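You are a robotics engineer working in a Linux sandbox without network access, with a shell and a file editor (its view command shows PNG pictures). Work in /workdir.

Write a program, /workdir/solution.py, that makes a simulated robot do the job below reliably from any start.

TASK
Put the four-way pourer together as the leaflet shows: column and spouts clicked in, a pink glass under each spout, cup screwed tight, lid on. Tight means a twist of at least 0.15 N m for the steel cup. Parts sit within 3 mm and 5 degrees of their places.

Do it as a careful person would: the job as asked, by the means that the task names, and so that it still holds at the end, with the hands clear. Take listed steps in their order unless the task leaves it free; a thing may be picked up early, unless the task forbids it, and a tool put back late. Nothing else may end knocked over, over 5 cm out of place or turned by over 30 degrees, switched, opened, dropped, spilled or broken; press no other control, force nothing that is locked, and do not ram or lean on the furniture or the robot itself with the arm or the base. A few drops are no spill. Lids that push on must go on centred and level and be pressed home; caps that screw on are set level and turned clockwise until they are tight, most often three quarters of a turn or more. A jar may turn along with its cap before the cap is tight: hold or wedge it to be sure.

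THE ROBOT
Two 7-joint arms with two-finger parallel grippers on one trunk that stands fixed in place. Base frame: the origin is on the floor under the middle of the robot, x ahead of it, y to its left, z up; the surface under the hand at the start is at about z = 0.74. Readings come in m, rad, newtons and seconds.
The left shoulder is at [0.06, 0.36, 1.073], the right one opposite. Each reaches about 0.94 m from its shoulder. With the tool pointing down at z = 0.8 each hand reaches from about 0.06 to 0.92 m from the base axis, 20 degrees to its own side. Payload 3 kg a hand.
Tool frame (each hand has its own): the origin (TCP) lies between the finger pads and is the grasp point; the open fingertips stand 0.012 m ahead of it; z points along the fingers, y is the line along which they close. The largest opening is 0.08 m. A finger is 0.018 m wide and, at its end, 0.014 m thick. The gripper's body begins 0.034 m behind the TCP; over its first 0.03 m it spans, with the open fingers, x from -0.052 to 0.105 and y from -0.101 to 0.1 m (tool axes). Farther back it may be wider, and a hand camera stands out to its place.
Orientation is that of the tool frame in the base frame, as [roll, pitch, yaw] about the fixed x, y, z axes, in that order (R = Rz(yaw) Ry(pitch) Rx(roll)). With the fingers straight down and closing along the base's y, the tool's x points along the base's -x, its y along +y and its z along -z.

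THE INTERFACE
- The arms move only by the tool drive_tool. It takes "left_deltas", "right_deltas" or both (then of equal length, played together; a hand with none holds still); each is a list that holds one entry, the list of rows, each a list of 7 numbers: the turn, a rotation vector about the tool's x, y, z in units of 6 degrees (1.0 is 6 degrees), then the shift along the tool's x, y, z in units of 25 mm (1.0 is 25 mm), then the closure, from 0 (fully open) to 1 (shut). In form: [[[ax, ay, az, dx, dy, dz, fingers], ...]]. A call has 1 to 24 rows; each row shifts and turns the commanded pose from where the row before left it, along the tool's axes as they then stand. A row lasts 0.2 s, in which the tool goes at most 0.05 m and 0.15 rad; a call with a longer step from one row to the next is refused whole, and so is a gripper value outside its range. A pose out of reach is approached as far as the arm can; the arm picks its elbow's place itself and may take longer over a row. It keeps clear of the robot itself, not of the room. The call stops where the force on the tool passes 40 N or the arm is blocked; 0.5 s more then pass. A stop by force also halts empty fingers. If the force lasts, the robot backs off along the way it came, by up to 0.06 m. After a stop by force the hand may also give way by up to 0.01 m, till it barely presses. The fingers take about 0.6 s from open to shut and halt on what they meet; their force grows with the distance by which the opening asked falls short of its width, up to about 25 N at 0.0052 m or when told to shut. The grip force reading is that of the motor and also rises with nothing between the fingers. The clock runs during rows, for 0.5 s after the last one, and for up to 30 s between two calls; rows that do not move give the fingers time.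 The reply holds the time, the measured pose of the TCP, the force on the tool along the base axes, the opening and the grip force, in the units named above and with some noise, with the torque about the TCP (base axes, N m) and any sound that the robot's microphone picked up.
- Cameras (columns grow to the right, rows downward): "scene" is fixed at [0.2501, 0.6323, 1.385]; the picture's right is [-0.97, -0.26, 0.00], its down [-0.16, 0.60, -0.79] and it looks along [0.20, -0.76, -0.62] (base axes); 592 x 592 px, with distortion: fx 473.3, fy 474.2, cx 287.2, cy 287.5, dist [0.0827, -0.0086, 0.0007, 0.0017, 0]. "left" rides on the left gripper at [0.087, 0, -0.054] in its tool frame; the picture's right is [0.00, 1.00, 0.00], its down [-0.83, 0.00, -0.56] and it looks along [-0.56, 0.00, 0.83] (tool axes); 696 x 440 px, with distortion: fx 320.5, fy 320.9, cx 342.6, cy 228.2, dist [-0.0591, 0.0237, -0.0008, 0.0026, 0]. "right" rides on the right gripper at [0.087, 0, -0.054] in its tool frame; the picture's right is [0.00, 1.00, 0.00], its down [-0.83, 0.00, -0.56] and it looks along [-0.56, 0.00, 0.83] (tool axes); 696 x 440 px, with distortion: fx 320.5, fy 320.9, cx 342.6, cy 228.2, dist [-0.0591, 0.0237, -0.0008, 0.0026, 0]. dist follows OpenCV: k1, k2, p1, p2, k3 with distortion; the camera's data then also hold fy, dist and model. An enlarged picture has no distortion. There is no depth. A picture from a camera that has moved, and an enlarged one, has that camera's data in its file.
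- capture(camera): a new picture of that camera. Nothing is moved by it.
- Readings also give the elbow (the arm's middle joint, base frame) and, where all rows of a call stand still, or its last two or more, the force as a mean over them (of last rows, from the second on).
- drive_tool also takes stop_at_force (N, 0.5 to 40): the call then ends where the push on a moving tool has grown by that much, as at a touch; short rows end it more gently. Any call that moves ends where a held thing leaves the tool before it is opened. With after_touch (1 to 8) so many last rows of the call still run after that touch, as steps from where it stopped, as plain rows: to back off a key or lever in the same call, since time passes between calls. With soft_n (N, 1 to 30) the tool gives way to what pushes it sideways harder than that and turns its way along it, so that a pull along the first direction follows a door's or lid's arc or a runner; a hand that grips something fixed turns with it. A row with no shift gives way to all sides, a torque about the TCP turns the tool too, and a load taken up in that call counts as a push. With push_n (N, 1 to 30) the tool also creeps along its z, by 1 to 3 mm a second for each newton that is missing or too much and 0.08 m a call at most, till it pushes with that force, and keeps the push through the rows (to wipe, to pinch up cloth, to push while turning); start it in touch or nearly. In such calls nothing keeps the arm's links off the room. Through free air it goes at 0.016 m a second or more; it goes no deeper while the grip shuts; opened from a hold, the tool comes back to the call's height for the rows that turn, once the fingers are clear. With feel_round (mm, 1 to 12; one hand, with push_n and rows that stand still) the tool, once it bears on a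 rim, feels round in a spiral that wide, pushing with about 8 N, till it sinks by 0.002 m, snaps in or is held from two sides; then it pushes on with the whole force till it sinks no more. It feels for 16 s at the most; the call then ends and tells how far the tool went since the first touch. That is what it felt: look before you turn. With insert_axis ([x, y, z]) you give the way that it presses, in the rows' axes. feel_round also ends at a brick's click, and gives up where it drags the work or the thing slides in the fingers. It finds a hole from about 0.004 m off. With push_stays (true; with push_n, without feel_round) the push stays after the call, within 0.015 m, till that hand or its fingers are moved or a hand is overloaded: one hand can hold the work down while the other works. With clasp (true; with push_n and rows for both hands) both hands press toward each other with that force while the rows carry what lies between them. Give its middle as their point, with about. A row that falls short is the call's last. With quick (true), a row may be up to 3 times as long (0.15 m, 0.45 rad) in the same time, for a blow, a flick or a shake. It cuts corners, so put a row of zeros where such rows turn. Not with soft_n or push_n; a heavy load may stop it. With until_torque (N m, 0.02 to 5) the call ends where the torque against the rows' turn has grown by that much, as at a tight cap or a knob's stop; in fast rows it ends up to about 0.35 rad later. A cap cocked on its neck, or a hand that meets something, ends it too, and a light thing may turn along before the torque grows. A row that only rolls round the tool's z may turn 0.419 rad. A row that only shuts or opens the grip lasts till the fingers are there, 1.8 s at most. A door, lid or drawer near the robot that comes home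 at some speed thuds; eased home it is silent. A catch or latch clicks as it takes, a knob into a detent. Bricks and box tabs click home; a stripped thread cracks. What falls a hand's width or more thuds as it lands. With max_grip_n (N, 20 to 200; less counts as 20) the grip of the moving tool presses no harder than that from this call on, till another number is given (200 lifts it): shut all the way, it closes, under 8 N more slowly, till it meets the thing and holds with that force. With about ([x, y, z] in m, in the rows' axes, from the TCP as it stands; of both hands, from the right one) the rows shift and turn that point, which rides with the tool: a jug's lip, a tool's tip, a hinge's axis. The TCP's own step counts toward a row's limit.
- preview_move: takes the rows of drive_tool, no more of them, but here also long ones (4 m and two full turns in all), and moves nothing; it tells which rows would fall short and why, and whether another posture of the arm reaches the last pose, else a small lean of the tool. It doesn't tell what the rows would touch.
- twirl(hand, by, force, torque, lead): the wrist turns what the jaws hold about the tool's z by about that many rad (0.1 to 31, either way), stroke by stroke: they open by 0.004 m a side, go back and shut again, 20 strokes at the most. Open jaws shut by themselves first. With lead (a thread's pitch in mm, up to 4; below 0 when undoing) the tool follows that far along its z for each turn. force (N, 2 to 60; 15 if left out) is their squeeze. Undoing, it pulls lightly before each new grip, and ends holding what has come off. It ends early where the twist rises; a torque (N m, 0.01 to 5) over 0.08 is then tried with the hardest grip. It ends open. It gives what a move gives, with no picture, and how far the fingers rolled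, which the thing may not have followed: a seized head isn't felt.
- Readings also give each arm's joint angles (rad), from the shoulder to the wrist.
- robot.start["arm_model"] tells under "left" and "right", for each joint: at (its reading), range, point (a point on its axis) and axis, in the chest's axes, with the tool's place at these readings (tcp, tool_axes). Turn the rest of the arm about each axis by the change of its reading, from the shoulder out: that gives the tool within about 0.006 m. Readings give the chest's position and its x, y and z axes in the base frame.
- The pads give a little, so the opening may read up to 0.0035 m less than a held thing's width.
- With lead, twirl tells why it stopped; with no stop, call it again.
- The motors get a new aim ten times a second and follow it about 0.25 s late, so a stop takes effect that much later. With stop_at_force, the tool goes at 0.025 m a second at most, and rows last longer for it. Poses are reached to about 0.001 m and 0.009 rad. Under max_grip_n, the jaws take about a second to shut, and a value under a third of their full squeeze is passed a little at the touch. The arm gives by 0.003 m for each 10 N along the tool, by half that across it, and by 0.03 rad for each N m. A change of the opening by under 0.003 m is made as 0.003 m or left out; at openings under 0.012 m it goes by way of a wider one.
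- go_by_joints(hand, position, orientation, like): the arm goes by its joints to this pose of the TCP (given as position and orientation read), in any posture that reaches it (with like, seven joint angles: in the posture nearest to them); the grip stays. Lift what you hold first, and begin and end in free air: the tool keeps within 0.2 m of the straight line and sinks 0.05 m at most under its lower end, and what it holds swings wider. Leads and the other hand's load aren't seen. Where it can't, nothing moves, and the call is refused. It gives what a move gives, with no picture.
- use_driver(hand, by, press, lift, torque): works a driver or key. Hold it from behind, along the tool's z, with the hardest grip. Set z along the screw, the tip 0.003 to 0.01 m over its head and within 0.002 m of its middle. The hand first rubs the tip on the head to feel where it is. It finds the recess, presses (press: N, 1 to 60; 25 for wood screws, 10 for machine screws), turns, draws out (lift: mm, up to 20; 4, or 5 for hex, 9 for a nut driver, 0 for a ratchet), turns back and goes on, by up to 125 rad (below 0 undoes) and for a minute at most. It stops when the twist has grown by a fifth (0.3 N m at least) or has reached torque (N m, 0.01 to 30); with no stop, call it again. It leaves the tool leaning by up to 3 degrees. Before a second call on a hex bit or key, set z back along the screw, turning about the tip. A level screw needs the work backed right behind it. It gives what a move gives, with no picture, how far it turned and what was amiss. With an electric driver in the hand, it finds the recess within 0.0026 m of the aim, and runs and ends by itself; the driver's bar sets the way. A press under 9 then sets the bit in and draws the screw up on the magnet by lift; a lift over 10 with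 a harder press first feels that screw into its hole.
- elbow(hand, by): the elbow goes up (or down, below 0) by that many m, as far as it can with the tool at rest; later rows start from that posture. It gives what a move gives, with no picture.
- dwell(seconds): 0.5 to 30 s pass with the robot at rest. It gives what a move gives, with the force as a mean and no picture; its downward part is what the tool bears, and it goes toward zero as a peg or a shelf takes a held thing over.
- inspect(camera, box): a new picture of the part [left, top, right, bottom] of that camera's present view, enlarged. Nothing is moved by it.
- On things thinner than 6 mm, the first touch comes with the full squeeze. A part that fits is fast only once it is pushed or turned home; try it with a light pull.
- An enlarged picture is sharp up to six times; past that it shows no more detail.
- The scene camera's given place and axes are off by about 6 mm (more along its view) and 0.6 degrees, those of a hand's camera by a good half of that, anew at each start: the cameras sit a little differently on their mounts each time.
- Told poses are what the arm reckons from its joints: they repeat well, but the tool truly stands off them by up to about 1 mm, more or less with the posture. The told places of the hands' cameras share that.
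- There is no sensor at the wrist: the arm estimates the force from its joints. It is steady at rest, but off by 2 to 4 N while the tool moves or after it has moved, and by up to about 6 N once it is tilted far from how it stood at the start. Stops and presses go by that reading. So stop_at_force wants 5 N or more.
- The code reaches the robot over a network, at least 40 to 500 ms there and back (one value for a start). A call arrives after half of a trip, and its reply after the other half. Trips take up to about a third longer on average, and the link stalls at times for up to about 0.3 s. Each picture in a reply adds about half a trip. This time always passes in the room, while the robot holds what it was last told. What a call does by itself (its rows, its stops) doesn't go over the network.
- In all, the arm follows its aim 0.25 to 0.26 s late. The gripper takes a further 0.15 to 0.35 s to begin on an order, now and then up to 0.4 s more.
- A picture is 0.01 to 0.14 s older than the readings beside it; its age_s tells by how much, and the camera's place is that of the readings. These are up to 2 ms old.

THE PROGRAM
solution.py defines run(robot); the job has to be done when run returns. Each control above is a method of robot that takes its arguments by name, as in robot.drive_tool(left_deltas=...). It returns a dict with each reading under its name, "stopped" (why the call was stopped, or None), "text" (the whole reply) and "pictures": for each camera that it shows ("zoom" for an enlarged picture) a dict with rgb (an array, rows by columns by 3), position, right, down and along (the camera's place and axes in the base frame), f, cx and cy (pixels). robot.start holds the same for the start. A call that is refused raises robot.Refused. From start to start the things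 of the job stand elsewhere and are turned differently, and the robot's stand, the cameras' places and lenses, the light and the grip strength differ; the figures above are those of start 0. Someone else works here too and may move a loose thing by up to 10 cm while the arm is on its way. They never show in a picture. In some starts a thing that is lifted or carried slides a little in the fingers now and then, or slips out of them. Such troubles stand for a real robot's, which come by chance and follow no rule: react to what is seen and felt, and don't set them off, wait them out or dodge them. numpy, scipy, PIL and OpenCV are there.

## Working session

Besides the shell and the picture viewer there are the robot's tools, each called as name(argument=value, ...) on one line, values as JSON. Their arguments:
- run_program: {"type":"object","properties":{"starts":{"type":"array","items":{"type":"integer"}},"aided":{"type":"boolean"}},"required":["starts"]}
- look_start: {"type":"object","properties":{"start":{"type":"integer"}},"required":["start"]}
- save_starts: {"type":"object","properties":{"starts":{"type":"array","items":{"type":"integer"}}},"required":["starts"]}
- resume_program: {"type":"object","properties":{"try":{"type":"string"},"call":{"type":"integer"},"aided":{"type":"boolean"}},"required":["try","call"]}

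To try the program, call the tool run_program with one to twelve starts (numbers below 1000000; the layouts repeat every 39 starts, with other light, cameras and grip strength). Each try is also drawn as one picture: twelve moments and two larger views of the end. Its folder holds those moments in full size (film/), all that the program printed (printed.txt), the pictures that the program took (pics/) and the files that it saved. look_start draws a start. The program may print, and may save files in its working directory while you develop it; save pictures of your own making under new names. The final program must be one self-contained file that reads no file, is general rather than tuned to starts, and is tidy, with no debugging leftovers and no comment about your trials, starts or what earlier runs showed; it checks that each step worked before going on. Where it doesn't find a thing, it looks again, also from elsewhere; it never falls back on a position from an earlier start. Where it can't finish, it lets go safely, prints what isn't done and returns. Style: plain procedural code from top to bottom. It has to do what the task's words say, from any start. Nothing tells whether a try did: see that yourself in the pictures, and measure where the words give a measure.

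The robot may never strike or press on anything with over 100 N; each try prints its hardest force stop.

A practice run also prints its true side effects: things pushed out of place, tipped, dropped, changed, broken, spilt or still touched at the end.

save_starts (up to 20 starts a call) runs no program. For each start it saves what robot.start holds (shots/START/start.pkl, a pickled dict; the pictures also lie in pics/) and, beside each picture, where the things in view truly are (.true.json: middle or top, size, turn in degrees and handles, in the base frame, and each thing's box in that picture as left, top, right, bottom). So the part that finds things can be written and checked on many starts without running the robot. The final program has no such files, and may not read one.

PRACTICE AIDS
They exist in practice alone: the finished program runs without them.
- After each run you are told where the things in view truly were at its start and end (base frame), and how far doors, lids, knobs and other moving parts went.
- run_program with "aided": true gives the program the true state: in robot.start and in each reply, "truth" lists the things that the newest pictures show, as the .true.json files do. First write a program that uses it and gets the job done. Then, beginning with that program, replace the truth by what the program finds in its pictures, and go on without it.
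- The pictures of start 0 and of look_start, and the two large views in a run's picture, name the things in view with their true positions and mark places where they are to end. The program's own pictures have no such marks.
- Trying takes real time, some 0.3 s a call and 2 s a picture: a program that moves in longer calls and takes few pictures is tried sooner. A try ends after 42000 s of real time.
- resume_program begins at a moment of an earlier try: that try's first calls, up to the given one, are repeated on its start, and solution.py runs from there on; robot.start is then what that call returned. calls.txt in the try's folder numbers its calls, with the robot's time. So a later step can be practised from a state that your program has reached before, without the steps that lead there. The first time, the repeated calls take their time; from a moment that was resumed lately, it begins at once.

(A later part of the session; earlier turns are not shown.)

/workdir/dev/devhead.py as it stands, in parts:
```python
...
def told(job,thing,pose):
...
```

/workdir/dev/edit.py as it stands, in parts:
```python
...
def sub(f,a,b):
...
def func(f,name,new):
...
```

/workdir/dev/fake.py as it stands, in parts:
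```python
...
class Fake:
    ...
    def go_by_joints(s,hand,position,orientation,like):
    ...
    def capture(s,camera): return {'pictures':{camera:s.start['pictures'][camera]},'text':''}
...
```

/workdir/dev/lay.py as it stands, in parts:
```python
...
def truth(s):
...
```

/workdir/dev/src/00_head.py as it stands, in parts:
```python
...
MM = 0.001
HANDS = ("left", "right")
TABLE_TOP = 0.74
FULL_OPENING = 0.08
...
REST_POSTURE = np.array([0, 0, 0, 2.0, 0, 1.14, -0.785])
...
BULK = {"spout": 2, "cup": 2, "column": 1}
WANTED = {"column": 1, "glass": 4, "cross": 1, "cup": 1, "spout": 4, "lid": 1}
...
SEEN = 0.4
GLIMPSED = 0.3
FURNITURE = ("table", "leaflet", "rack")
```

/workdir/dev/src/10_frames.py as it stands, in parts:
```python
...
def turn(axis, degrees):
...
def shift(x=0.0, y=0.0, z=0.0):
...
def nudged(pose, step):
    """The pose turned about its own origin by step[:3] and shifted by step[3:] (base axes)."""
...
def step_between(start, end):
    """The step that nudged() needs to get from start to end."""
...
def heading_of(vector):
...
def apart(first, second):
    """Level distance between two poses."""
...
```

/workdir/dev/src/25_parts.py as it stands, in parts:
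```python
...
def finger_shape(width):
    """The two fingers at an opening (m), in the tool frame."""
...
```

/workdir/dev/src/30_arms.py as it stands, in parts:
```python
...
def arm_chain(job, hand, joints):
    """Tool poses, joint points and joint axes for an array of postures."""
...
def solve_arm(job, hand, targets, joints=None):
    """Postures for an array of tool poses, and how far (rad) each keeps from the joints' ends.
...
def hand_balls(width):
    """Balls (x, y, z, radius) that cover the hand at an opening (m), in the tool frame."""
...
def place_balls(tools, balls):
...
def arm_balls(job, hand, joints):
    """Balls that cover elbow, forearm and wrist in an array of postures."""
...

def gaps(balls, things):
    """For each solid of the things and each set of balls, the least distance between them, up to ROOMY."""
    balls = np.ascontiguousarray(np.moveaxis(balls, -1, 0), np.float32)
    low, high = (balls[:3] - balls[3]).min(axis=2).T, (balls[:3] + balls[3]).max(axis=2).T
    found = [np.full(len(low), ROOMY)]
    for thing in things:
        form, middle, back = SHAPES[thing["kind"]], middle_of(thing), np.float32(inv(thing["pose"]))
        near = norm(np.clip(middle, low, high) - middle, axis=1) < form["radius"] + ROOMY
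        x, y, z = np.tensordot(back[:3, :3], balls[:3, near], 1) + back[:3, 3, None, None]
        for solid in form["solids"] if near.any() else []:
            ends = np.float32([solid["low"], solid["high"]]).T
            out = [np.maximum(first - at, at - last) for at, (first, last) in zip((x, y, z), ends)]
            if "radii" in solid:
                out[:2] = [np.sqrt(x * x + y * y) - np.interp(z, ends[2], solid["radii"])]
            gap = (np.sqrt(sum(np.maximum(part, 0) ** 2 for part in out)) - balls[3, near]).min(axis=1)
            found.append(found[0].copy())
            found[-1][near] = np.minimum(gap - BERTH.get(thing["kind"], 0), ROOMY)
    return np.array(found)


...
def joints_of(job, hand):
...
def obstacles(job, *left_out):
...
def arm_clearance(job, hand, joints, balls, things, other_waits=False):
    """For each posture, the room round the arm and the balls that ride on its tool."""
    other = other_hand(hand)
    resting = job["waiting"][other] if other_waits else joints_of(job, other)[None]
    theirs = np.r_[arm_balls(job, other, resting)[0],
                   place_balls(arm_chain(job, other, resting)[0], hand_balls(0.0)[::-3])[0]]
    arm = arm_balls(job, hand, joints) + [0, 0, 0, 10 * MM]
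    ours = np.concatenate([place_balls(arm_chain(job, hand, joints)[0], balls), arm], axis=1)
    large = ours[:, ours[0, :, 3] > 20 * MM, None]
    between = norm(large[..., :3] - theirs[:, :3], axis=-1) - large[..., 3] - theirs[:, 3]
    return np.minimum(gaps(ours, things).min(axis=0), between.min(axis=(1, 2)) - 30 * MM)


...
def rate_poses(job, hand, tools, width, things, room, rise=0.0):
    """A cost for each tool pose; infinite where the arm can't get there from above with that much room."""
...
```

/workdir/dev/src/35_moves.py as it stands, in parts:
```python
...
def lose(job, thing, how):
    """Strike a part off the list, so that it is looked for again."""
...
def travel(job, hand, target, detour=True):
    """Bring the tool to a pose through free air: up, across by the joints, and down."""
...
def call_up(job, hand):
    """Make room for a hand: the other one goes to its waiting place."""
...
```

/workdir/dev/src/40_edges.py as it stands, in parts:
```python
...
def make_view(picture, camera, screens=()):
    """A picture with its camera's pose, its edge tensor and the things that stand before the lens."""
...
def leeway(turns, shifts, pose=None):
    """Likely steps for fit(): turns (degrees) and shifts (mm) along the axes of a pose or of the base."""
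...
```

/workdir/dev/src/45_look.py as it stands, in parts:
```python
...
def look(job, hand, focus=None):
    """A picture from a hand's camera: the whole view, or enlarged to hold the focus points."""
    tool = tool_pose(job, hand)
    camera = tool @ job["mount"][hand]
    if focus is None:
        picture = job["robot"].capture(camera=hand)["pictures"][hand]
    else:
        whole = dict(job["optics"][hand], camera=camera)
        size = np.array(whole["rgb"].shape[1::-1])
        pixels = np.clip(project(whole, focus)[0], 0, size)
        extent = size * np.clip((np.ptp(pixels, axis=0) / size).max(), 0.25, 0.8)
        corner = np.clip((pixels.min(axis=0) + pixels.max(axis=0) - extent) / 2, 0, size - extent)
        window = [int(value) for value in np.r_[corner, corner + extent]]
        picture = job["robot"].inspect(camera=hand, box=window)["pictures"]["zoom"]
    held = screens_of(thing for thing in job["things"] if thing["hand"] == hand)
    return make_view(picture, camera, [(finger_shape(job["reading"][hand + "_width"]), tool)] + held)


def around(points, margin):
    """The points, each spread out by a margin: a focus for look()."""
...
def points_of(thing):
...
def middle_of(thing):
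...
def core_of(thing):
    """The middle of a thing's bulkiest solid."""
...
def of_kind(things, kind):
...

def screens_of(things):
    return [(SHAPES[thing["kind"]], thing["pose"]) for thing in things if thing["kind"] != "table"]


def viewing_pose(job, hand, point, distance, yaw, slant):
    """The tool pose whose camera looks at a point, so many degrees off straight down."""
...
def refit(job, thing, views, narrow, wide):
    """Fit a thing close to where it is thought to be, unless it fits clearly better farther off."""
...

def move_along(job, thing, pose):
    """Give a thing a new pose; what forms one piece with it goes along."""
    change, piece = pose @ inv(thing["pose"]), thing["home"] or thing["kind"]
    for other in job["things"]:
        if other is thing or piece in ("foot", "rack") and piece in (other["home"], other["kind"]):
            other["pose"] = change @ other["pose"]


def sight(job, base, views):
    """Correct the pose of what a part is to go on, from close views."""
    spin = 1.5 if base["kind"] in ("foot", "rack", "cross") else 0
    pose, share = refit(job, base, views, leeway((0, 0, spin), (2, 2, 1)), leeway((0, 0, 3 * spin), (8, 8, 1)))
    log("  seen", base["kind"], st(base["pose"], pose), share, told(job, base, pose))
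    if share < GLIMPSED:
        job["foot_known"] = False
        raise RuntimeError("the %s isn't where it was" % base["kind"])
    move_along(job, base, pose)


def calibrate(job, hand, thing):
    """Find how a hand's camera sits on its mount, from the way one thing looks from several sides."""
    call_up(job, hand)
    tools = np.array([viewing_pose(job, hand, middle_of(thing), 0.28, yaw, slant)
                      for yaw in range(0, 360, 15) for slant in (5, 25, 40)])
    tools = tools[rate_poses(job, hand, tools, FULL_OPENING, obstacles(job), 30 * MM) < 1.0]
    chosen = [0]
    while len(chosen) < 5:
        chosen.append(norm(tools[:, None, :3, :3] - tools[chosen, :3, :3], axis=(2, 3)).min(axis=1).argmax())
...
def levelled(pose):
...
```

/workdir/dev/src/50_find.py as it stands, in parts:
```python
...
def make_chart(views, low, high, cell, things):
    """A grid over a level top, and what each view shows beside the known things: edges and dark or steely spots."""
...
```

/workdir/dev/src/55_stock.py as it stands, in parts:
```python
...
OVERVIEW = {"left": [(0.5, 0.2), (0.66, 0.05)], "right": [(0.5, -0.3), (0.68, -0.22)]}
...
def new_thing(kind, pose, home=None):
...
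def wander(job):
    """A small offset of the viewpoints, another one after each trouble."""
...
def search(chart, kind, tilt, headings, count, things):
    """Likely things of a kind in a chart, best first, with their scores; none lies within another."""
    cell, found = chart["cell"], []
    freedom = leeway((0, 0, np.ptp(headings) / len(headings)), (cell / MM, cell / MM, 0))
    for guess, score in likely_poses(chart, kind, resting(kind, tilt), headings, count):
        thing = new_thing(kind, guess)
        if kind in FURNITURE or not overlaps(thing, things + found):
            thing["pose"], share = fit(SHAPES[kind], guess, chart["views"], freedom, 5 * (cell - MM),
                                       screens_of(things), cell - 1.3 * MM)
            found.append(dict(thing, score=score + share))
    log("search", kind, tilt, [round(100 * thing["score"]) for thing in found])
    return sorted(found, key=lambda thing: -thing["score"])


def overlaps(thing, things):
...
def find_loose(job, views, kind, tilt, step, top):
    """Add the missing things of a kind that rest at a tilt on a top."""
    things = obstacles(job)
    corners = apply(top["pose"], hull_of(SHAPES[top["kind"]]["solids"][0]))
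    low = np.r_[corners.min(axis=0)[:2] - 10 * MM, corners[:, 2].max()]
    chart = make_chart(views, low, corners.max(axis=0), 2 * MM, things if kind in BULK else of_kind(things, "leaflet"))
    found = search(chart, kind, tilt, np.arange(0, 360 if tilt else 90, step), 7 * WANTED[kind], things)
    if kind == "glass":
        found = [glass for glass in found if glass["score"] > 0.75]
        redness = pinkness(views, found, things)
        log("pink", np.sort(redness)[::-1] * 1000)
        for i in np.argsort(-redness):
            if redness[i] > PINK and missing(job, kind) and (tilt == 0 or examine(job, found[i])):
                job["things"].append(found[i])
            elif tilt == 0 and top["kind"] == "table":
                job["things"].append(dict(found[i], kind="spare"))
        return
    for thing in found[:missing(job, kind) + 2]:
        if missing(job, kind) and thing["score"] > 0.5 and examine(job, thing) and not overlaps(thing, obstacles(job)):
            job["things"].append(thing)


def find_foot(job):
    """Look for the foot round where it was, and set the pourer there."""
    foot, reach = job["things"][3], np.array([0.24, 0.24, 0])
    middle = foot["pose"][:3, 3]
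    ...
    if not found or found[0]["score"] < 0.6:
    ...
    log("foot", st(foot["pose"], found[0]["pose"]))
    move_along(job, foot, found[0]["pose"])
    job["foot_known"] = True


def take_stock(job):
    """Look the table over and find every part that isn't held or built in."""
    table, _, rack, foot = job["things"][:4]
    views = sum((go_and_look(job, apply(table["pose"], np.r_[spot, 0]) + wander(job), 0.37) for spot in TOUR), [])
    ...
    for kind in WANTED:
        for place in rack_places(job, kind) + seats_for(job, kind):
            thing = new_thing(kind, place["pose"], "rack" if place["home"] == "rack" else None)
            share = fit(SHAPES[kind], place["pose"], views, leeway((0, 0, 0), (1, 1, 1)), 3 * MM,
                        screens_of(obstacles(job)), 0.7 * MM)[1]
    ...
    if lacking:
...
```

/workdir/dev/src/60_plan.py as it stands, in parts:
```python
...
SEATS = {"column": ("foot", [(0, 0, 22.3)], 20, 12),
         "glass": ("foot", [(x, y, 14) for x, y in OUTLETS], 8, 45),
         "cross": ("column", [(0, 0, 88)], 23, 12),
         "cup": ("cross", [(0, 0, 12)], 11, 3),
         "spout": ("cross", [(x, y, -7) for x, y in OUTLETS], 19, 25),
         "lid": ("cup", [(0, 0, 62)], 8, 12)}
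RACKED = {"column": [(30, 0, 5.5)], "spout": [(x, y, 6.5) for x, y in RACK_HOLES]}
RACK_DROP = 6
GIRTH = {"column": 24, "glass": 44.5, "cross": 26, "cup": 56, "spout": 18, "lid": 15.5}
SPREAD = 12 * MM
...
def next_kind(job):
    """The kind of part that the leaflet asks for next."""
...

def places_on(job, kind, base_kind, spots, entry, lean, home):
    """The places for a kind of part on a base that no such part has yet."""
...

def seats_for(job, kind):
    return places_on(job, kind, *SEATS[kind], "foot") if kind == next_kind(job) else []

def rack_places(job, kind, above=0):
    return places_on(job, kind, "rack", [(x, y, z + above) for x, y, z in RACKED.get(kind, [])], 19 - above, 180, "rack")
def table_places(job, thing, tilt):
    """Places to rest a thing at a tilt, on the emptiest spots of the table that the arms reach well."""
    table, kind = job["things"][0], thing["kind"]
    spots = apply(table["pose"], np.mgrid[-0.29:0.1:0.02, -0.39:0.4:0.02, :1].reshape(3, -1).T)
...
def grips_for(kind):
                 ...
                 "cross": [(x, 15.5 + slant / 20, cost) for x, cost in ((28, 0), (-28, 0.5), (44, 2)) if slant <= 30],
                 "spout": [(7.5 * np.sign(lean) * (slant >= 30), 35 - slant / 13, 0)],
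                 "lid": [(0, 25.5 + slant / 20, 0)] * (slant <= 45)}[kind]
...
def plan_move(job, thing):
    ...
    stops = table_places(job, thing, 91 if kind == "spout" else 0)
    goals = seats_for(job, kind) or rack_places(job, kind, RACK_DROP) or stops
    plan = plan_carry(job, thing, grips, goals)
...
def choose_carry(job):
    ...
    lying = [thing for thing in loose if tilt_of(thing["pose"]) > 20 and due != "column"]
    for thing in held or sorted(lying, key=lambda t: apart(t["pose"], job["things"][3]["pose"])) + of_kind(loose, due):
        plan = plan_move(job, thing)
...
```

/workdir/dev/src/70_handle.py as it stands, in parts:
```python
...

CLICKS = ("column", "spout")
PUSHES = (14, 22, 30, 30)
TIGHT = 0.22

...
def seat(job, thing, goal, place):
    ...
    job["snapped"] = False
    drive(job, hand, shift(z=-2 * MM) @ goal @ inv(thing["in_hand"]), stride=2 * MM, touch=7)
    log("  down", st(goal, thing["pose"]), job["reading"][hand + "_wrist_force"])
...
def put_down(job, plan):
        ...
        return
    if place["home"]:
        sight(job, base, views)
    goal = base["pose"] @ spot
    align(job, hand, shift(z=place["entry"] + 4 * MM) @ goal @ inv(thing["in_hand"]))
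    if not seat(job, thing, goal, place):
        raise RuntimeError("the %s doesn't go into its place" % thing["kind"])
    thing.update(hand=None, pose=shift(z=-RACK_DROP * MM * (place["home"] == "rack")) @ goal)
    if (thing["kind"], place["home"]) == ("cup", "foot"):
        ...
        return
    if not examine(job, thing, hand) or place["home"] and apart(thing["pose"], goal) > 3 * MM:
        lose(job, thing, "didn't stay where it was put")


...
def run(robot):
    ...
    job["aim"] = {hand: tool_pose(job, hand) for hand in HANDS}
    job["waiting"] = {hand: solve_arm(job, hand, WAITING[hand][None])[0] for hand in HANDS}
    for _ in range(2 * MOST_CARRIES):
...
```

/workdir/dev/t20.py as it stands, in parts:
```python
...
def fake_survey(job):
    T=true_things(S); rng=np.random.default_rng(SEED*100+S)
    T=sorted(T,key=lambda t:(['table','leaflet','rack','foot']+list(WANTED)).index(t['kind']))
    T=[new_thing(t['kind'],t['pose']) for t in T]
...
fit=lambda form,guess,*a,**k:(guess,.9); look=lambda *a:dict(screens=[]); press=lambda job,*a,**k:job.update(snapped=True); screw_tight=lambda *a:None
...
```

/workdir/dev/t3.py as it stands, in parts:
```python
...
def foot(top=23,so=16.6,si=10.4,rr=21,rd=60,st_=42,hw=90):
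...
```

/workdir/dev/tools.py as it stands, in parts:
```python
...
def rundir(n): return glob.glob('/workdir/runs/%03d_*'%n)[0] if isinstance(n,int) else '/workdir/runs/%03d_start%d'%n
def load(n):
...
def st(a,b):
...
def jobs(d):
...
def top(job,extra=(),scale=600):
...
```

View /workdir/runs/017_start5/film.png

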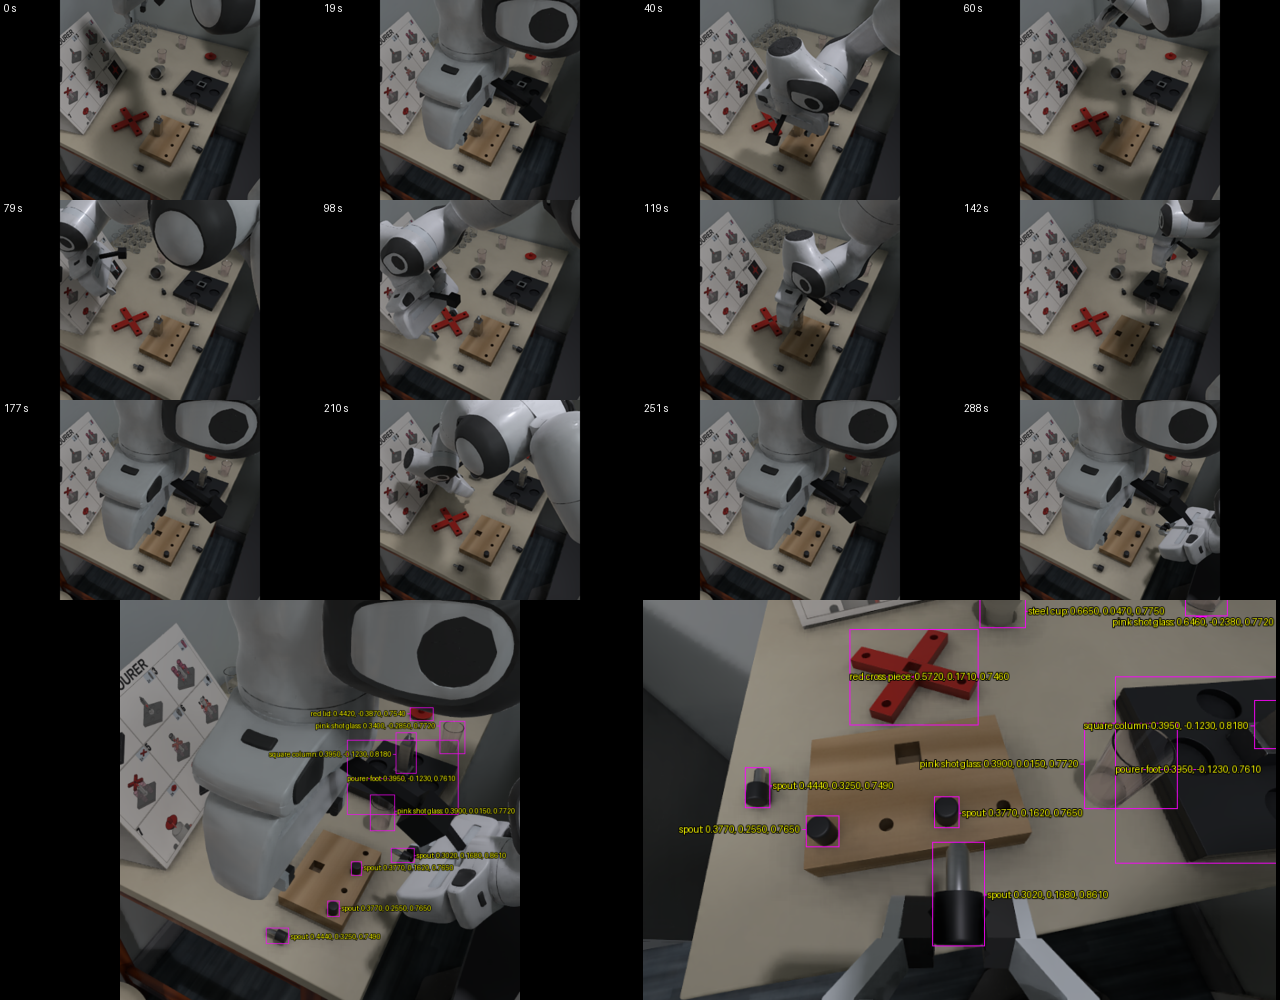

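```bash
cd /workdir/dev; export OMP_NUM_THREADS=1; python - <<'E'
exec(open('tools.py').read())
n,job=jobs(rundir((17,5)))[-1]
q=joints_of(job,'right')[None]; ql=joints_of(job,'left')[None]
_,pts,ax=arm_chain(job,'left',ql); print(pts[0],ax[0,1])
B=np.r_[arm_balls(job,'right',q)[0],place_balls(arm_chain(job,'right',q)[0],hand_balls(0.016))[0]]
d=norm(B[:,:3]-pts[0,1],axis=1)-B[:,3]; i=np.argsort(d)[:4]; print(i,B[i],(d[i]*1000))
E
cd ..; cat > solution.py <<'E'
import numpy as np
from scipy.spatial.transform import Rotation
def run(robot):
    robot.go_by_joints(hand='left',position=[.33,.42,1.15],orientation=[3.1416,0,3.1416])
    for z in (.8,1.0):
        r=robot.go_by_joints(hand='right',position=[.4,0,1.0],orientation=[3.1416,0,3.1416])
        R=Rotation.from_euler('xyz',r['right_orientation']).as_matrix()
        row=lambda *d:[0,0,0]+list(np.array(d)@R/.025)+[0]
        print(robot.preview_move(right_deltas=[[row(0,0,z-1)]+[row(-.02,0,0)]*23])['text'][:500])
    robot.go_by_joints(hand='right',position=[.45,0,1.15],orientation=[3.1416,-.9,3.1416]); robot.capture(camera='right')
E
```

```text
[[ 0.06  0.36  1.07]
 [ 0.06  0.36  1.07]
 [-0.19  0.33  1.26]
 [-0.14  0.35  1.33]
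 [ 0.24  0.41  1.36]
 [ 0.24  0.41  1.36]
 [ 0.33  0.42  1.25]] [-0.11  0.99  0.  ]
[91 90 89  2] [[0.07 0.21 0.99 0.05]
 [0.1  0.2  0.97 0.05]
 [0.13 0.2  0.95 0.05]
 [0.13 0.15 1.03 0.06]] [127.95 145.62 167.57 168.83]
```

run_program(starts=[5], aided=true)

```text
start 5: the program ran to its end; ended at 9 s after 7 calls; force stops 0; side effects: none; picture: runs/020_start5/film.png
truly, at the start (base frame, m): pourer foot middle [0.395, -0.122, 0.761], turned 176.0 degrees; red cross piece middle [0.572, 0.171, 0.746], turned 58.0 degrees; pink shot glass middle [0.39, 0.015, 0.772], turned -90.0 degrees; pink shot glass middle [0.34, -0.285, 0.772], turned -32.0 degrees; pink shot glass middle [0.609, -0.405, 0.772], turned -4.0 degrees; pink shot glass middle [0.646, -0.238, 0.772], turned -105.0 degrees; red lid middle [0.442, -0.387, 0.754], turned 113.0 degrees; square column middle [0.443, 0.186, 0.801], turned -90.0 degrees; spout middle [0.301, 0.168, 0.749], turned 88.0 degrees; spout middle [0.536, -0.038, 0.749], turned -147.0 degrees; spout middle [0.444, 0.325, 0.749], turned 100.0 degrees; spout middle [0.348, 0.073, 0.749], turned -67.0 degrees; steel cup middle [0.609, -0.133, 0.768], turned -88.0 degrees; pourer leaflet middle [0.824, 0.118, 0.873], turned -79.0 degrees; shot glass middle [0.803, -0.254, 0.772], turned 90.0 degrees
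truly, at the end (base frame, m): pourer foot middle [0.395, -0.122, 0.761], turned 176.0 degrees; red cross piece middle [0.572, 0.171, 0.746], turned 58.0 degrees; pink shot glass middle [0.39, 0.015, 0.772], turned -90.0 degrees; pink shot glass middle [0.34, -0.285, 0.772], turned -32.0 degrees; pink shot glass middle [0.609, -0.405, 0.772], turned -4.0 degrees; pink shot glass middle [0.646, -0.238, 0.772], turned -105.0 degrees; red lid middle [0.442, -0.387, 0.754], turned 113.0 degrees; square column middle [0.443, 0.186, 0.801], turned -90.0 degrees; spout middle [0.301, 0.168, 0.749], turned 88.0 degrees; spout middle [0.536, -0.038, 0.749], turned -147.0 degrees; spout middle [0.444, 0.325, 0.749], turned 100.0 degrees; spout middle [0.348, 0.073, 0.749], turned -67.0 degrees; steel cup middle [0.609, -0.133, 0.768], turned -88.0 degrees
right hand would fall short: row 23, 24 (row 23: the arm would meet the robot's body; short by 0.015 m and 0.0 rad; no clear posture reaches the last pose from here; it does with the tool turned by [-0.367, 0.367, 0.0] rad about the base axes)
right hand would fall short: row 23, 24 (row 23: the arm would meet the robot's body; short by 0.015 m and 0.0 rad; no clear posture reaches the last pose from here; it does with the tool turned by [-0.367, 0.367, 0.0] rad about the base axes)
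```

```bash
cd /workdir/dev; python mont.py 1 1 1.6 $(ls ../runs/020_start5/pics/*right.png | tail -1)
```

```text
(no output)
```

View /workdir/dev/m.png

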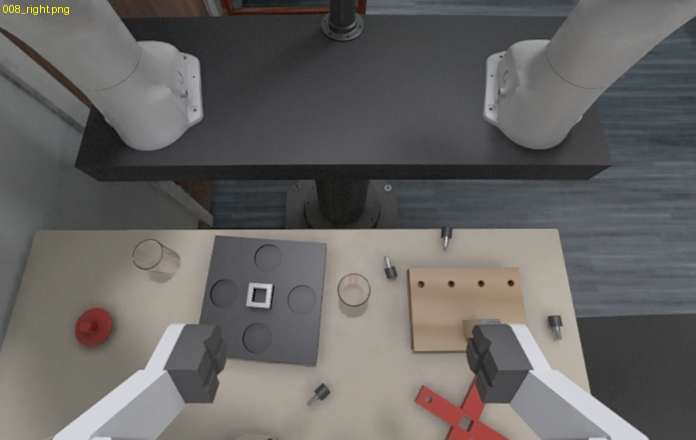

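```bash
cd /workdir/dev; export OMP_NUM_THREADS=1; cat edit.py; cat > t25.py <<'E'
exec(open('tools.py').read())
log=lambda *a:None
for run in [(17,4),(17,0),(17,2),(17,5)]:
    P,C=load(run); J=[j for n,j in jobs(rundir(run)) if j['surveyed']][0]
    for cal in (0,1):
        V=[make_view(p,p['tool']@(J['mount'][p['hand']] if cal else CAMERA_MOUNT),[(finger_shape(p['width']),p['tool'])]) for p in P[:4]]
        chart=make_chart(V,(0.1,-0.75,TABLE_TOP),(1.3,0.5),4*MM,[]); things=[]
        for k,(kind,tilt,headings) in enumerate([("table", 0, np.arange(-6, 7)), ("leaflet", -60, np.arange(-36, 37, 1.5)),("rack", 0, np.arange(-45, 46, 3)), ("foot", 0, np.arange(0, 90, 3))]):
            f=search(chart,kind,tilt,headings,3,things); things.append(f[0])
            print(run,cal,kind,[(round(t['score']*100),st(J['things'][k]['pose'],t['pose'])[2:5].round().astype(int).tolist()) for t in f])
E
python t25.py
```

```text
import re
def sub(f,a,b):
    f='/workdir/dev/'+f; s=open(f).read(); assert s.count(a)==1,(f,a,s.count(a)); open(f,'w').write(s.replace(a,b))
def func(f,name,new):
    f='/workdir/dev/'+f; s=open(f).read(); m=re.search(r'^def %s\(.*?(?=^\n\n|\Z)'%name,s,re.S|re.M); open(f,'w').write(s[:m.start()]+new.lstrip('\n')+s[m.end():])
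(17, 4) 0 table [(70, [0, 1, 1]), (49, [0, 1, -79]), (44, [0, 1, -43])]
(17, 4) 0 leaflet [(64, [0, -3, 0]), (64, [0, -2, 0]), (35, [4, -481, -320])]
(17, 4) 0 rack [(73, [0, -3, -15]), (71, [0, -4, 0]), (65, [-28, 60, -304])]
(17, 4) 0 foot [(80, [-1, -2, -10])]
(17, 4) 1 table [(87, [0, 2, 7]), (51, [-1, 48, 7]), (48, [0, 2, -84])]
(17, 4) 1 leaflet [(84, [0, 1, 9]), (52, [0, -1, -32]), (50, [1, -7, -125])]
(17, 4) 1 rack [(85, [0, -3, -3]), (68, [-27, 61, -298]), (62, [-28, 9, -271])]
(17, 4) 1 foot [(103, [0, -1, -1])]
(17, 0) 0 table [(81, [0, 0, 0]), (68, [0, 23, 0]), (63, [0, -96, 0])]
(17, 0) 0 leaflet [(94, [0, 0, 0]), (59, [0, 1, -32]), (54, [0, 3, -135])]
(17, 0) 0 rack [(86, [0, 4, -4]), (63, [16, 140, -169]), (59, [15, 200, -152])]
(17, 0) 0 foot [(93, [0, 2, -5])]
(17, 0) 1 table [(117, [0, -6, -1]), (87, [0, 20, -1]), (81, [0, -103, -1])]
(17, 0) 1 leaflet [(97, [0, -2, 4]), (62, [0, -1, -28]), (56, [0, 1, -129])]
(17, 0) 1 rack [(118, [0, -1, 0]), (65, [15, 142, -164]), (58, [15, 201, -156])]
(17, 0) 1 foot [(122, [0, 0, 0])]
(17, 2) 0 table [(89, [0, 0, 0]), (79, [0, -50, 0]), (75, [0, -29, 0])]
(17, 2) 0 leaflet [(86, [0, 0, 0]), (57, [-1, 4, -31]), (55, [1, 14, -141])]
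(17, 2) 0 rack [(90, [2, 1, 3]), (63, [2, 95, -259]), (56, [2, 162, -266])]
(17, 2) 0 foot [(101, [0, -3, 2]), (49, [-3, 317, -176])]
(17, 2) 1 table [(99, [0, -2, -1]), (76, [0, -50, -1]), (64, [0, -157, -1])]
(17, 2) 1 leaflet [(94, [1, 1, 0]), (65, [1, 5, -34]), (65, [1, 16, -141])]
(17, 2) 1 rack [(123, [0, -1, 1]), (67, [2, 97, -261]), (62, [2, 156, -268])]
(17, 2) 1 foot [(128, [0, -1, 0]), (49, [-3, 312, -178])]
(17, 5) 0 table [(112, [0, 0, 0]), (74, [0, -96, 0]), (61, [0, 0, 90])]
(17, 5) 0 leaflet [(100, [0, 0, 0]), (67, [0, 25, -134]), (66, [0, 6, -31])]
(17, 5) 0 rack [(119, [-1, 2, 2]), (70, [-5, 20, -307]), (62, [-5, -46, -302])]
(17, 5) 0 foot [(112, [0, 1, 3])]
(17, 5) 1 table [(110, [0, -2, 0]), (72, [0, -98, -1]), (68, [0, -42, 0])]
(17, 5) 1 leaflet [(97, [1, -2, 0]), (66, [1, 24, -133]), (65, [0, 5, -34])]
(17, 5) 1 rack [(120, [0, -1, 1]), (72, [-5, 11, -307]), (63, [-4, -47, -302])]
(17, 5) 1 foot [(130, [0, 0, 0])]
```

```bash
cd /workdir/dev; export OMP_NUM_THREADS=1; cp -r src src_bak1; cat > e1.py <<'E'
from edit import *
# arms
sub('src/30_arms.py','''    theirs = np.r_[arm_balls(job, other, resting)[0],
                   place_balls(arm_chain(job, other, resting)[0], hand_balls(0.0)[::-3])[0]]
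''','''    theirs = np.r_[arm_balls(job, other, resting)[0], job["pedestals"],
                   place_balls(arm_chain(job, other, resting)[0], hand_balls(0.0)[::-3])[0]]
''')
sub('src/30_arms.py','''def gaps(balls, things):''','''def pedestal_balls(job):
    """Balls that cover both shoulders and the links under them."""
    shoulders = [arm_chain(job, hand, REST_POSTURE[None])[1][0, 1] for hand in HANDS]
    return np.array([np.r_[shoulder - [0, 0, depth], radius] for shoulder in shoulders
                     for depth, radius in ((0, 0.11), (0.13, 0.07), (0.25, 0.08))])


def gaps(balls, things):''')
# look
sub('src/45_look.py','''    return make_view(picture, camera, [(finger_shape(job["reading"][hand + "_width"]), tool)] + held)
''','''    fingers = finger_shape(job["reading"][hand + "_width"]), tool
    return dict(make_view(picture, camera, [fingers] + held), hand=hand, tool=tool)


def remounted(job, views):
    """The views, with their cameras where these are now known to sit."""
    return [dict(view, camera=view["tool"] @ job["mount"][view["hand"]]) for view in views]
''')
sub('src/45_look.py','''def screens_of(things):''','''def the(job, kind):
    return of_kind(job["things"], kind)[0]


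def screens_of(things):''')
func('src/45_look.py','sight','''
def sight(job, base, views):
    """The pose of what a part is to go on, from close views."""
    if base["kind"] == "rack":
        pose, share = fit(SHAPES["rack"], base["pose"], views, leeway((0, 0, 0), (0.5, 0.5, 0.5)), 3 * MM,
                          screens_of(obstacles(job, base)))
        log("  seen", base["kind"], st(base["pose"], pose), share)
        return pose if share > SEEN else base["pose"]
    spin = 1.5 if base["kind"] in ("foot", "cross") else 0
    pose, share = refit(job, base, views, leeway((0, 0, spin), (2, 2, 1)), leeway((0, 0, 3 * spin), (8, 8, 1)))
    log("  seen", base["kind"], st(base["pose"], pose), share, told(job, base, pose))
    if share < GLIMPSED:
        job["foot_known"] = False
        raise RuntimeError("the %s isn't where it was" % base["kind"])
    move_pourer(job, pose @ inv(base["pose"]))
    return pose
''')
func('src/45_look.py','move_along','''
def move_pourer(job, change):
    for thing in job["things"]:
        if "foot" in (thing["kind"], thing["home"]):
            thing["pose"] = change @ thing["pose"]
''')
func('src/45_look.py','calibrate','''
def look_round(job, hand, thing):
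    """Five views of a thing by one hand, from sides as unlike as can be."""
    call_up(job, hand)
    tools = np.array([viewing_pose(job, hand, middle_of(thing), 0.28, yaw, slant)
                      for yaw in range(0, 360, 15) for slant in (5, 25, 40)])
    costs = rate_poses(job, hand, tools, FULL_OPENING, obstacles(job), 30 * MM)
    tools = tools[costs < max(1.0, np.sort(costs)[15])]
    if len(tools) < 5:
        raise RuntimeError("the %s hand can't get round the %s" % (hand, thing["kind"]))
    chosen, views = [0], []
    while len(chosen) < 5:
        chosen.append(norm(tools[:, None, :3, :3] - tools[chosen, :3, :3], axis=(2, 3)).min(axis=1).argmax())
    for tool in tools[chosen][np.argsort(solve_arm(job, hand, tools[chosen])[0][:, 6])]:
        travel(job, hand, tool)
        views.append(look(job, hand, around(points_of(thing), 20 * MM)))
    return views


def mount_misfit(steps, guess, sightings):
    """How badly (mm) a camera's place on its mount and a thing's pose agree with the sightings."""
    mount, pose = CAMERA_MOUNT @ nudged(np.eye(4), steps[:6]), nudged(guess, steps[6:])
    errors = [step_between(pose, tool @ mount @ seen) * [0.15, 0.15, 0.2, 1, 1, 1] for tool, seen in sightings]
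    return np.ravel(errors + [0.06 * steps[:6]]) / MM


def calibrate(job, hand, thing, views):
    """Find how a hand's camera sits on its mount, from the way one thing looks from several sides."""
    guess, steps = thing["pose"], np.zeros(12)
    for reach in (32, 24, 12):
        fits = [fit(SHAPES[thing["kind"]], nudged(guess, steps[6:]), [view], leeway((1, 1, 1.5), (reach / 3, reach / 3, 5)),
                    reach * MM, screens_of(obstacles(job, thing))) for view in remounted(job, views)]
        enough = max(SEEN, 0.72 * max(share for _, share in fits))
        sightings = [(view["tool"], inv(view["camera"]) @ pose)
                     for view, (pose, share) in zip(remounted(job, views), fits) if share > enough]
        result = least_squares(mount_misfit, steps, loss="soft_l1", f_scale=0.5, args=(guess, sightings))
        steps = result.x
        job["mount"][hand] = CAMERA_MOUNT @ nudged(np.eye(4), steps[:6])
        log("mount", hand, np.array([f[1] for f in fits]), np.degrees(steps[:3]), steps[3:6] / MM, result.fun.std(), np.abs(result.fun).max())
    if len(sightings) < 4 or np.abs(result.fun).max() > 2.5:
        job["mount"][hand] = CAMERA_MOUNT
        raise RuntimeError("the views of the %s disagree" % thing["kind"])
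    thing["pose"] = levelled(nudged(guess, steps[6:]))
''')
# stock
func('src/55_stock.py','survey','''
def find_setting(views):
    """The table, the leaflet, the foot and the rack."""
    chart, things = make_chart(views, (0.1, -0.75, TABLE_TOP), (1.3, 0.5), 4 * MM, []), []
    for kind, tilt, headings in [("table", 0, np.arange(-6, 7)), ("leaflet", -60, np.arange(-36, 37, 1.5)),
                                 ("foot", 0, np.arange(0, 90, 3)), ("rack", 0, np.arange(-45, 46, 3))]:
        found = search(chart, kind, tilt, headings, 5, things)
        if not found or found[0]["score"] < 0.5:
            raise RuntimeError("the %s is not to be seen" % kind)
        things.append(found[0])
    return things


def survey(job):
    """Find the large things, and calibrate the cameras on the foot and the rack."""
    views = []
    for hand, spots in OVERVIEW.items():
        call_up(job, hand)
        for spot in spots:
            travel(job, hand, viewing_pose(job, hand, np.r_[spot, TABLE_TOP] + wander(job) / 2, 0.5, 0, 15))
            views.append(look(job, hand))
    job["things"] = find_setting(views)
    for hand, kind in (("right", "foot"), ("left", "rack")):
        calibrate(job, hand, the(job, kind), look_round(job, hand, the(job, kind)))
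    job["things"][:2] = find_setting(remounted(job, views))[:2]
    the(job, "table")["pose"][2, 3] = (the(job, "foot")["pose"][2, 3] + the(job, "rack")["pose"][2, 3]) / 2
    job["surveyed"] = True
''')
sub('src/55_stock.py','''        if kind in FURNITURE or not overlaps(thing, things + found):''','''        if not overlaps(thing, things + found * (kind in WANTED)):''')
sub('src/55_stock.py','foot, reach = job["things"][3],','foot, reach = the(job, "foot"),')
sub('src/55_stock.py','move_along(job, foot, found[0]["pose"])','move_pourer(job, found[0]["pose"] @ inv(foot["pose"]))')
sub('src/55_stock.py','table, _, rack, foot = job["things"][:4]','table, _, foot, rack = job["things"][:4]')
sub('src/55_stock.py','''            thing = new_thing(kind, place["pose"], "rack" if place["home"] == "rack" else None)
''','''            thing = new_thing(kind, place["pose"], None if place["home"] == "foot" and kind in FASTENED else place["home"])
''')
sub('src/55_stock.py','''    chart = make_chart(views, low, corners.max(axis=0), 2 * MM, things if kind in BULK else of_kind(things, "leaflet"))
''','''    masks = [thing for thing in things if thing is not top or top["kind"] == "table"]
    chart = make_chart(views, low, corners.max(axis=0), 2 * MM, masks if kind in BULK else of_kind(things, "leaflet"))
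''')
sub('src/00_head.py','HOVER =','CLICKS = ("column", "spout")\nFASTENED = CLICKS + ("cup", "lid")\nHOVER =')
sub('src/70_handle.py','CLICKS = ("column", "spout")\n','')
# plan
sub('src/60_plan.py','RACK_DROP = 6\n','')
func('src/60_plan.py','places_on','''
def places_on(job, kind, mover, base_kind, spots, entry, lean, home):
    """The places for a kind of part on a base, but for those that another part than the mover has."""
    base = the(job, base_kind)
    poses = [base["pose"] @ shift(*MM * np.array(spot)) for spot in spots]
    return [{"pose": pose, "base": base, "entry": entry * MM, "lean": lean, "home": home} for pose in poses
            if all(norm((other["pose"] - pose)[:, 3]) > 15 * MM for other in of_kind(obstacles(job, mover), kind))]
''')
func('src/60_plan.py','seats_for','''
def seats_for(job, kind, mover=None):
    return places_on(job, kind, mover, *SEATS[kind], "foot") if kind == next_kind(job) else []
''')
func('src/60_plan.py','rack_places','''
def rack_places(job, kind, mover=None):
    return places_on(job, kind, mover, "rack", RACKED.get(kind, []), 19, 180, "rack")
''')
sub('src/60_plan.py','table, kind = job["things"][0], thing["kind"]','table, kind = the(job, "table"), thing["kind"]')
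sub('src/60_plan.py','35 - slant / 13, 0)]','35.5 if slant <= 60 else 28, 0)]')
sub('src/60_plan.py','seats_for(job, kind) or rack_places(job, kind, RACK_DROP) or stops','seats_for(job, kind, thing) or rack_places(job, kind, thing) or stops')
sub('src/60_plan.py','job["things"][3]["pose"]','the(job, "foot")["pose"]')
# handle
sub('src/70_handle.py','shift(z=-2 * MM) @ goal','shift(z=-4 * MM) @ goal')
sub('src/70_handle.py','''    if place["home"]:
        sight(job, base, views)
    goal = base["pose"] @ spot
''','''    goal = sight(job, base, views) @ spot if place["home"] else place["pose"]
''')
sub('src/70_handle.py','pose=shift(z=-RACK_DROP * MM * (place["home"] == "rack")) @ goal)','pose=goal)')
sub('src/70_handle.py','''apart(thing["pose"], goal) > 3 * MM:
        lose(job, thing, "didn't stay where it was put")
''','''apart(thing["pose"], goal) > 5 * MM:
        lose(job, thing, "didn't stay where it was put")
    if place["home"] and thing["kind"] != "cross":
        thing["pose"] = base["pose"] @ spot
''')
sub('src/70_handle.py','''    job["waiting"] =''','''    job["pedestals"] = pedestal_balls(job)
    job["waiting"] =''')
E
python e1.py && sed -i "s/\['table','leaflet','rack','foot'\]/['table','leaflet','foot','rack']/" t20.py && cat > t26.py <<'E'
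exec(open('tools.py').read())
out=[]; log=lambda *a: out.append(a)
rng=np.random.default_rng(1)
for run,sets in [((17,4),[4,13,31]),((17,0),[4,9]),((17,2),[4,9])]:
    P,C=load(run); J=[j for n,j in jobs(rundir(run)) if j['surveyed']][0]
    for i in sets:
        h=P[i]['hand']; V=[dict(make_view(p,None,[(finger_shape(p['width']),p['tool'])]),hand=h,tool=p['tool']) for p in P[i:i+5]]
        for k in range(3):
            th=dict(J['things'][3 if h=='right' else 2]); a=rng.uniform(0,7); th['pose']=shift(.02*np.cos(a),.02*np.sin(a))@th['pose']@turn('z',rng.uniform(-2,2))
            job=dict(things=[th],mount=dict.fromkeys(HANDS,CAMERA_MOUNT)); out.clear()
            try: calibrate(job,h,th,V)
            except RuntimeError as e: print(e)
            print(run,h,out[0][2],out[2][2],out[2][3],out[2][4],round(out[2][6],2))
E
python t26.py & python t20.py 0 "[5,8,32]" v; wait
```

```text
5 24s 287 19 coL>fo3 spR>ta19 spR>ta8R spL>ra10 cuL>ta6 spL>ra10 spR>ra13 spL>ra9 glL>fo4 glR>fo4 glR>fo5 glR>fo4 crR>co7 cuL>cr3 spR>cr7 spL>cr8 spR>cr8 spL>cr8 liR>cu5 
(17, 4) right [0.84 0.84 0.81 0.83 0.85] [0.84 0.84 0.81 0.83 0.85] [ 0.03  0.5  -0.29] [ 3.23  2.64 -5.06] 0.96
(17, 4) right [0.84 0.84 0.81 0.83 0.85] [0.84 0.84 0.81 0.83 0.85] [ 0.03  0.5  -0.29] [ 3.23  2.64 -5.06] 0.96
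(17, 4) right [0.84 0.84 0.81 0.83 0.85] [0.84 0.84 0.81 0.83 0.85] [ 0.03  0.5  -0.29] [ 3.23  2.64 -5.06] 0.96
(17, 4) right [0.88 0.81 0.83 0.82 0.85] [0.88 0.81 0.83 0.82 0.85] [ 0.07  0.57 -0.41] [ 2.53  3.14 -5.87] 1.33
(17, 4) right [0.88 0.81 0.83 0.82 0.85] [0.88 0.81 0.83 0.82 0.85] [ 0.07  0.57 -0.41] [ 2.53  3.14 -5.87] 1.33
(17, 4) right [0.88 0.57 0.83 0.82 0.85] [0.88 0.81 0.83 0.82 0.85] [ 0.07  0.57 -0.41] [ 2.53  3.14 -5.87] 1.33
(17, 4) left [0.69 0.69 0.77 0.73 0.66] [0.69 0.69 0.77 0.73 0.66] [0.26 0.   0.19] [-0.82  3.5   7.22] 0.64
(17, 4) left [0.69 0.69 0.77 0.73 0.66] [0.69 0.69 0.77 0.73 0.66] [0.26 0.   0.19] [-0.82  3.5   7.22] 0.64
(17, 4) left [0.69 0.69 0.77 0.73 0.66] [0.69 0.69 0.77 0.73 0.66] [0.26 0.   0.19] [-0.82  3.5   7.22] 0.64
(17, 0) right [0.79 0.83 0.83 0.81 0.89] [0.79 0.83 0.83 0.81 0.89] [ 0.18  0.03 -0.1 ] [ 2.51 -2.05 -5.4 ] 0.51
(17, 0) right [0.79 0.83 0.83 0.81 0.89] [0.79 0.83 0.83 0.81 0.89] [ 0.18  0.03 -0.1 ] [ 2.51 -2.05 -5.4 ] 0.51
(17, 0) right [0.79 0.83 0.83 0.81 0.89] [0.79 0.83 0.83 0.81 0.89] [ 0.18  0.03 -0.1 ] [ 2.51 -2.05 -5.4 ] 0.51
(17, 0) left [0.68 0.83 0.75 0.84 0.79] [0.68 0.83 0.75 0.84 0.79] [ 0.21 -0.03  0.13] [0.35 3.72 5.68] 0.48
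(17, 0) left [0.68 0.83 0.75 0.84 0.79] [0.68 0.83 0.75 0.84 0.79] [ 0.21 -0.03  0.13] [0.35 3.72 5.68] 0.48
(17, 0) left [0.68 0.83 0.51 0.84 0.79] [0.68 0.83 0.75 0.84 0.79] [ 0.21 -0.03  0.13] [0.34 3.72 5.68] 0.48
(17, 2) right [0.79 0.86 0.82 0.83 0.89] [0.79 0.86 0.82 0.83 0.89] [-0.1   0.04 -0.16] [-2.21 -5.23  3.52] 0.62
(17, 2) right [0.79 0.86 0.82 0.83 0.89] [0.79 0.86 0.82 0.83 0.89] [-0.1   0.04 -0.16] [-2.21 -5.23  3.52] 0.62
(17, 2) right [0.79 0.86 0.82 0.83 0.89] [0.79 0.86 0.82 0.83 0.89] [-0.1   0.04 -0.16] [-2.21 -5.23  3.52] 0.62
(17, 2) left [0.71 0.9  0.81 0.84 0.85] [0.71 0.9  0.81 0.84 0.85] [ 0.06 -0.14 -0.09] [ 0.52  2.41 -0.22] 0.58
(17, 2) left [0.71 0.9  0.81 0.84 0.85] [0.71 0.9  0.81 0.84 0.85] [ 0.06 -0.14 -0.09] [ 0.52  2.42 -0.22] 0.58
(17, 2) left [0.71 0.9  0.81 0.84 0.85] [0.71 0.9  0.81 0.84 0.85] [ 0.06 -0.14 -0.09] [ 0.51  2.41 -0.22] 0.58
8 39s 207 13 coR>fo3 spR>ra10 cuR>ta5 spL>ta19 spL>ra9 glL>fo4 glR>fo4 glR>fo5 glR>fo5 crL>co6 cuR>cr3 spR>cr7 spL>cr8 Trouble: there is no way to carry the spout
Trouble: there is no way to carry the spout
Trouble: there is no way to carry the spout
Trouble: there is no way to carry the spout
Trouble: there is no way to carry the spout
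Trouble: there is no way to carry the spout
Not done: the spout and all after it.
32 44s 296 19 coR>fo3 spR>ta20 spL>ra10 cuR>ta5 spR>ta23 spR>ra11 spL>ta13R spR>ta23 spR>ra11 glR>fo4 glR>fo5 glL>fo4 glR>fo4 crL>co6 cuL>cr3 spL>cr8 spR>cr7 spR>cr7 liR>ta4 Trouble: there is no way to carry the spout
Trouble: there is no way to carry the spout
Trouble: there is no way to carry the spout
Trouble: there is no way to carry the spout
Trouble: there is no way to carry the spout
Trouble: there is no way to carry the spout
Not done: the spout and all after it.
```

```bash
cd /workdir/dev; export OMP_NUM_THREADS=1; cat t21.py; python t21.py 0 "[8,32]"; python - <<'E'
exec(open('tools.py').read())
for s in (8,32):
    n,j=jobs('/tmp/f0/start%d'%s)[-1]
    print(s,[(core_of(t),round(heading_of(t['pose'][:3,2]))) for t in j['things'] if t['kind']=='spout' and not t['home']], the(j,'table')['pose'][:3,3])
from lay import truth
S=np.array([t['centre'] for s in range(39) for t in truth(s) if t['name'] not in('pourer leaflet','shot glass')])
print(S.min(0),S.max(0))
for h in HANDS: print(h,np.sort(norm(S[:,:2]-WAITING[h][:2,3],axis=1))[:40])
E
```

```text
exec(open('tools.py').read()); exec(open('devhead.py').read())
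ims=[]
for s in eval(sys.argv[2]):
    job=jobs('/tmp/f%s/start%d'%(sys.argv[1],s))[-1][1]; ims.append(top(job,[job['bound_for'][1][:3,3]],330))
    h,T=job['bound_for']; print(s,h,joints_of(job,h),solve_arm(job,h,T[None]),T[:3,3],T[:3,2])
grid(ims,4)
8 left [ 0.41  0.72  0.33  1.22  0.02  1.49 -2.39] (array([[ 0.41,  0.79,  0.31,  1.3 ,  0.01,  1.34, -2.41]]), array([0.68])) [ 0.59 -0.08  0.92] [-0.34 -0.02 -0.94]
32 right [ 0.33  0.43  0.46  1.71 -0.22  1.05 -1.89] (array([[ 0.42,  0.78,  0.33,  1.75, -0.37,  0.67, -1.8 ]]), array([0.95])) [0.55 0.08 0.78] [ 0.  0. -1.]
8 [(array([0.28, 0.29, 0.75]), -5), (array([0.33, 0.28, 0.75]), -76)] [ 0.58 -0.08  0.74]
32 [(array([0.29, 0.27, 0.75]), 136)] [ 0.58 -0.13  0.74]
[ 0.24 -0.54  0.75] [0.86 0.34 0.8 ]
left [0.1  0.11 0.13 0.13 0.14 0.14 0.14 0.14 0.14 0.15 0.15 0.15 0.15 0.15 0.16 0.16 0.16 0.17 0.17 0.17 0.18 0.18 0.19 0.19 0.19 0.19 0.19 0.19 0.2  0.2  0.2  0.2  0.2  0.21 0.21 0.22 0.22 0.22 0.23
 0.23]
right [0.01 0.04 0.04 0.06 0.06 0.06 0.06 0.06 0.07 0.07 0.07 0.08 0.08 0.09 0.09 0.09 0.09 0.1  0.1  0.1  0.11 0.11 0.12 0.12 0.12 0.12 0.12 0.13 0.13 0.13 0.13 0.13 0.14 0.14 0.15 0.15 0.15 0.15 0.15
 0.15]
```

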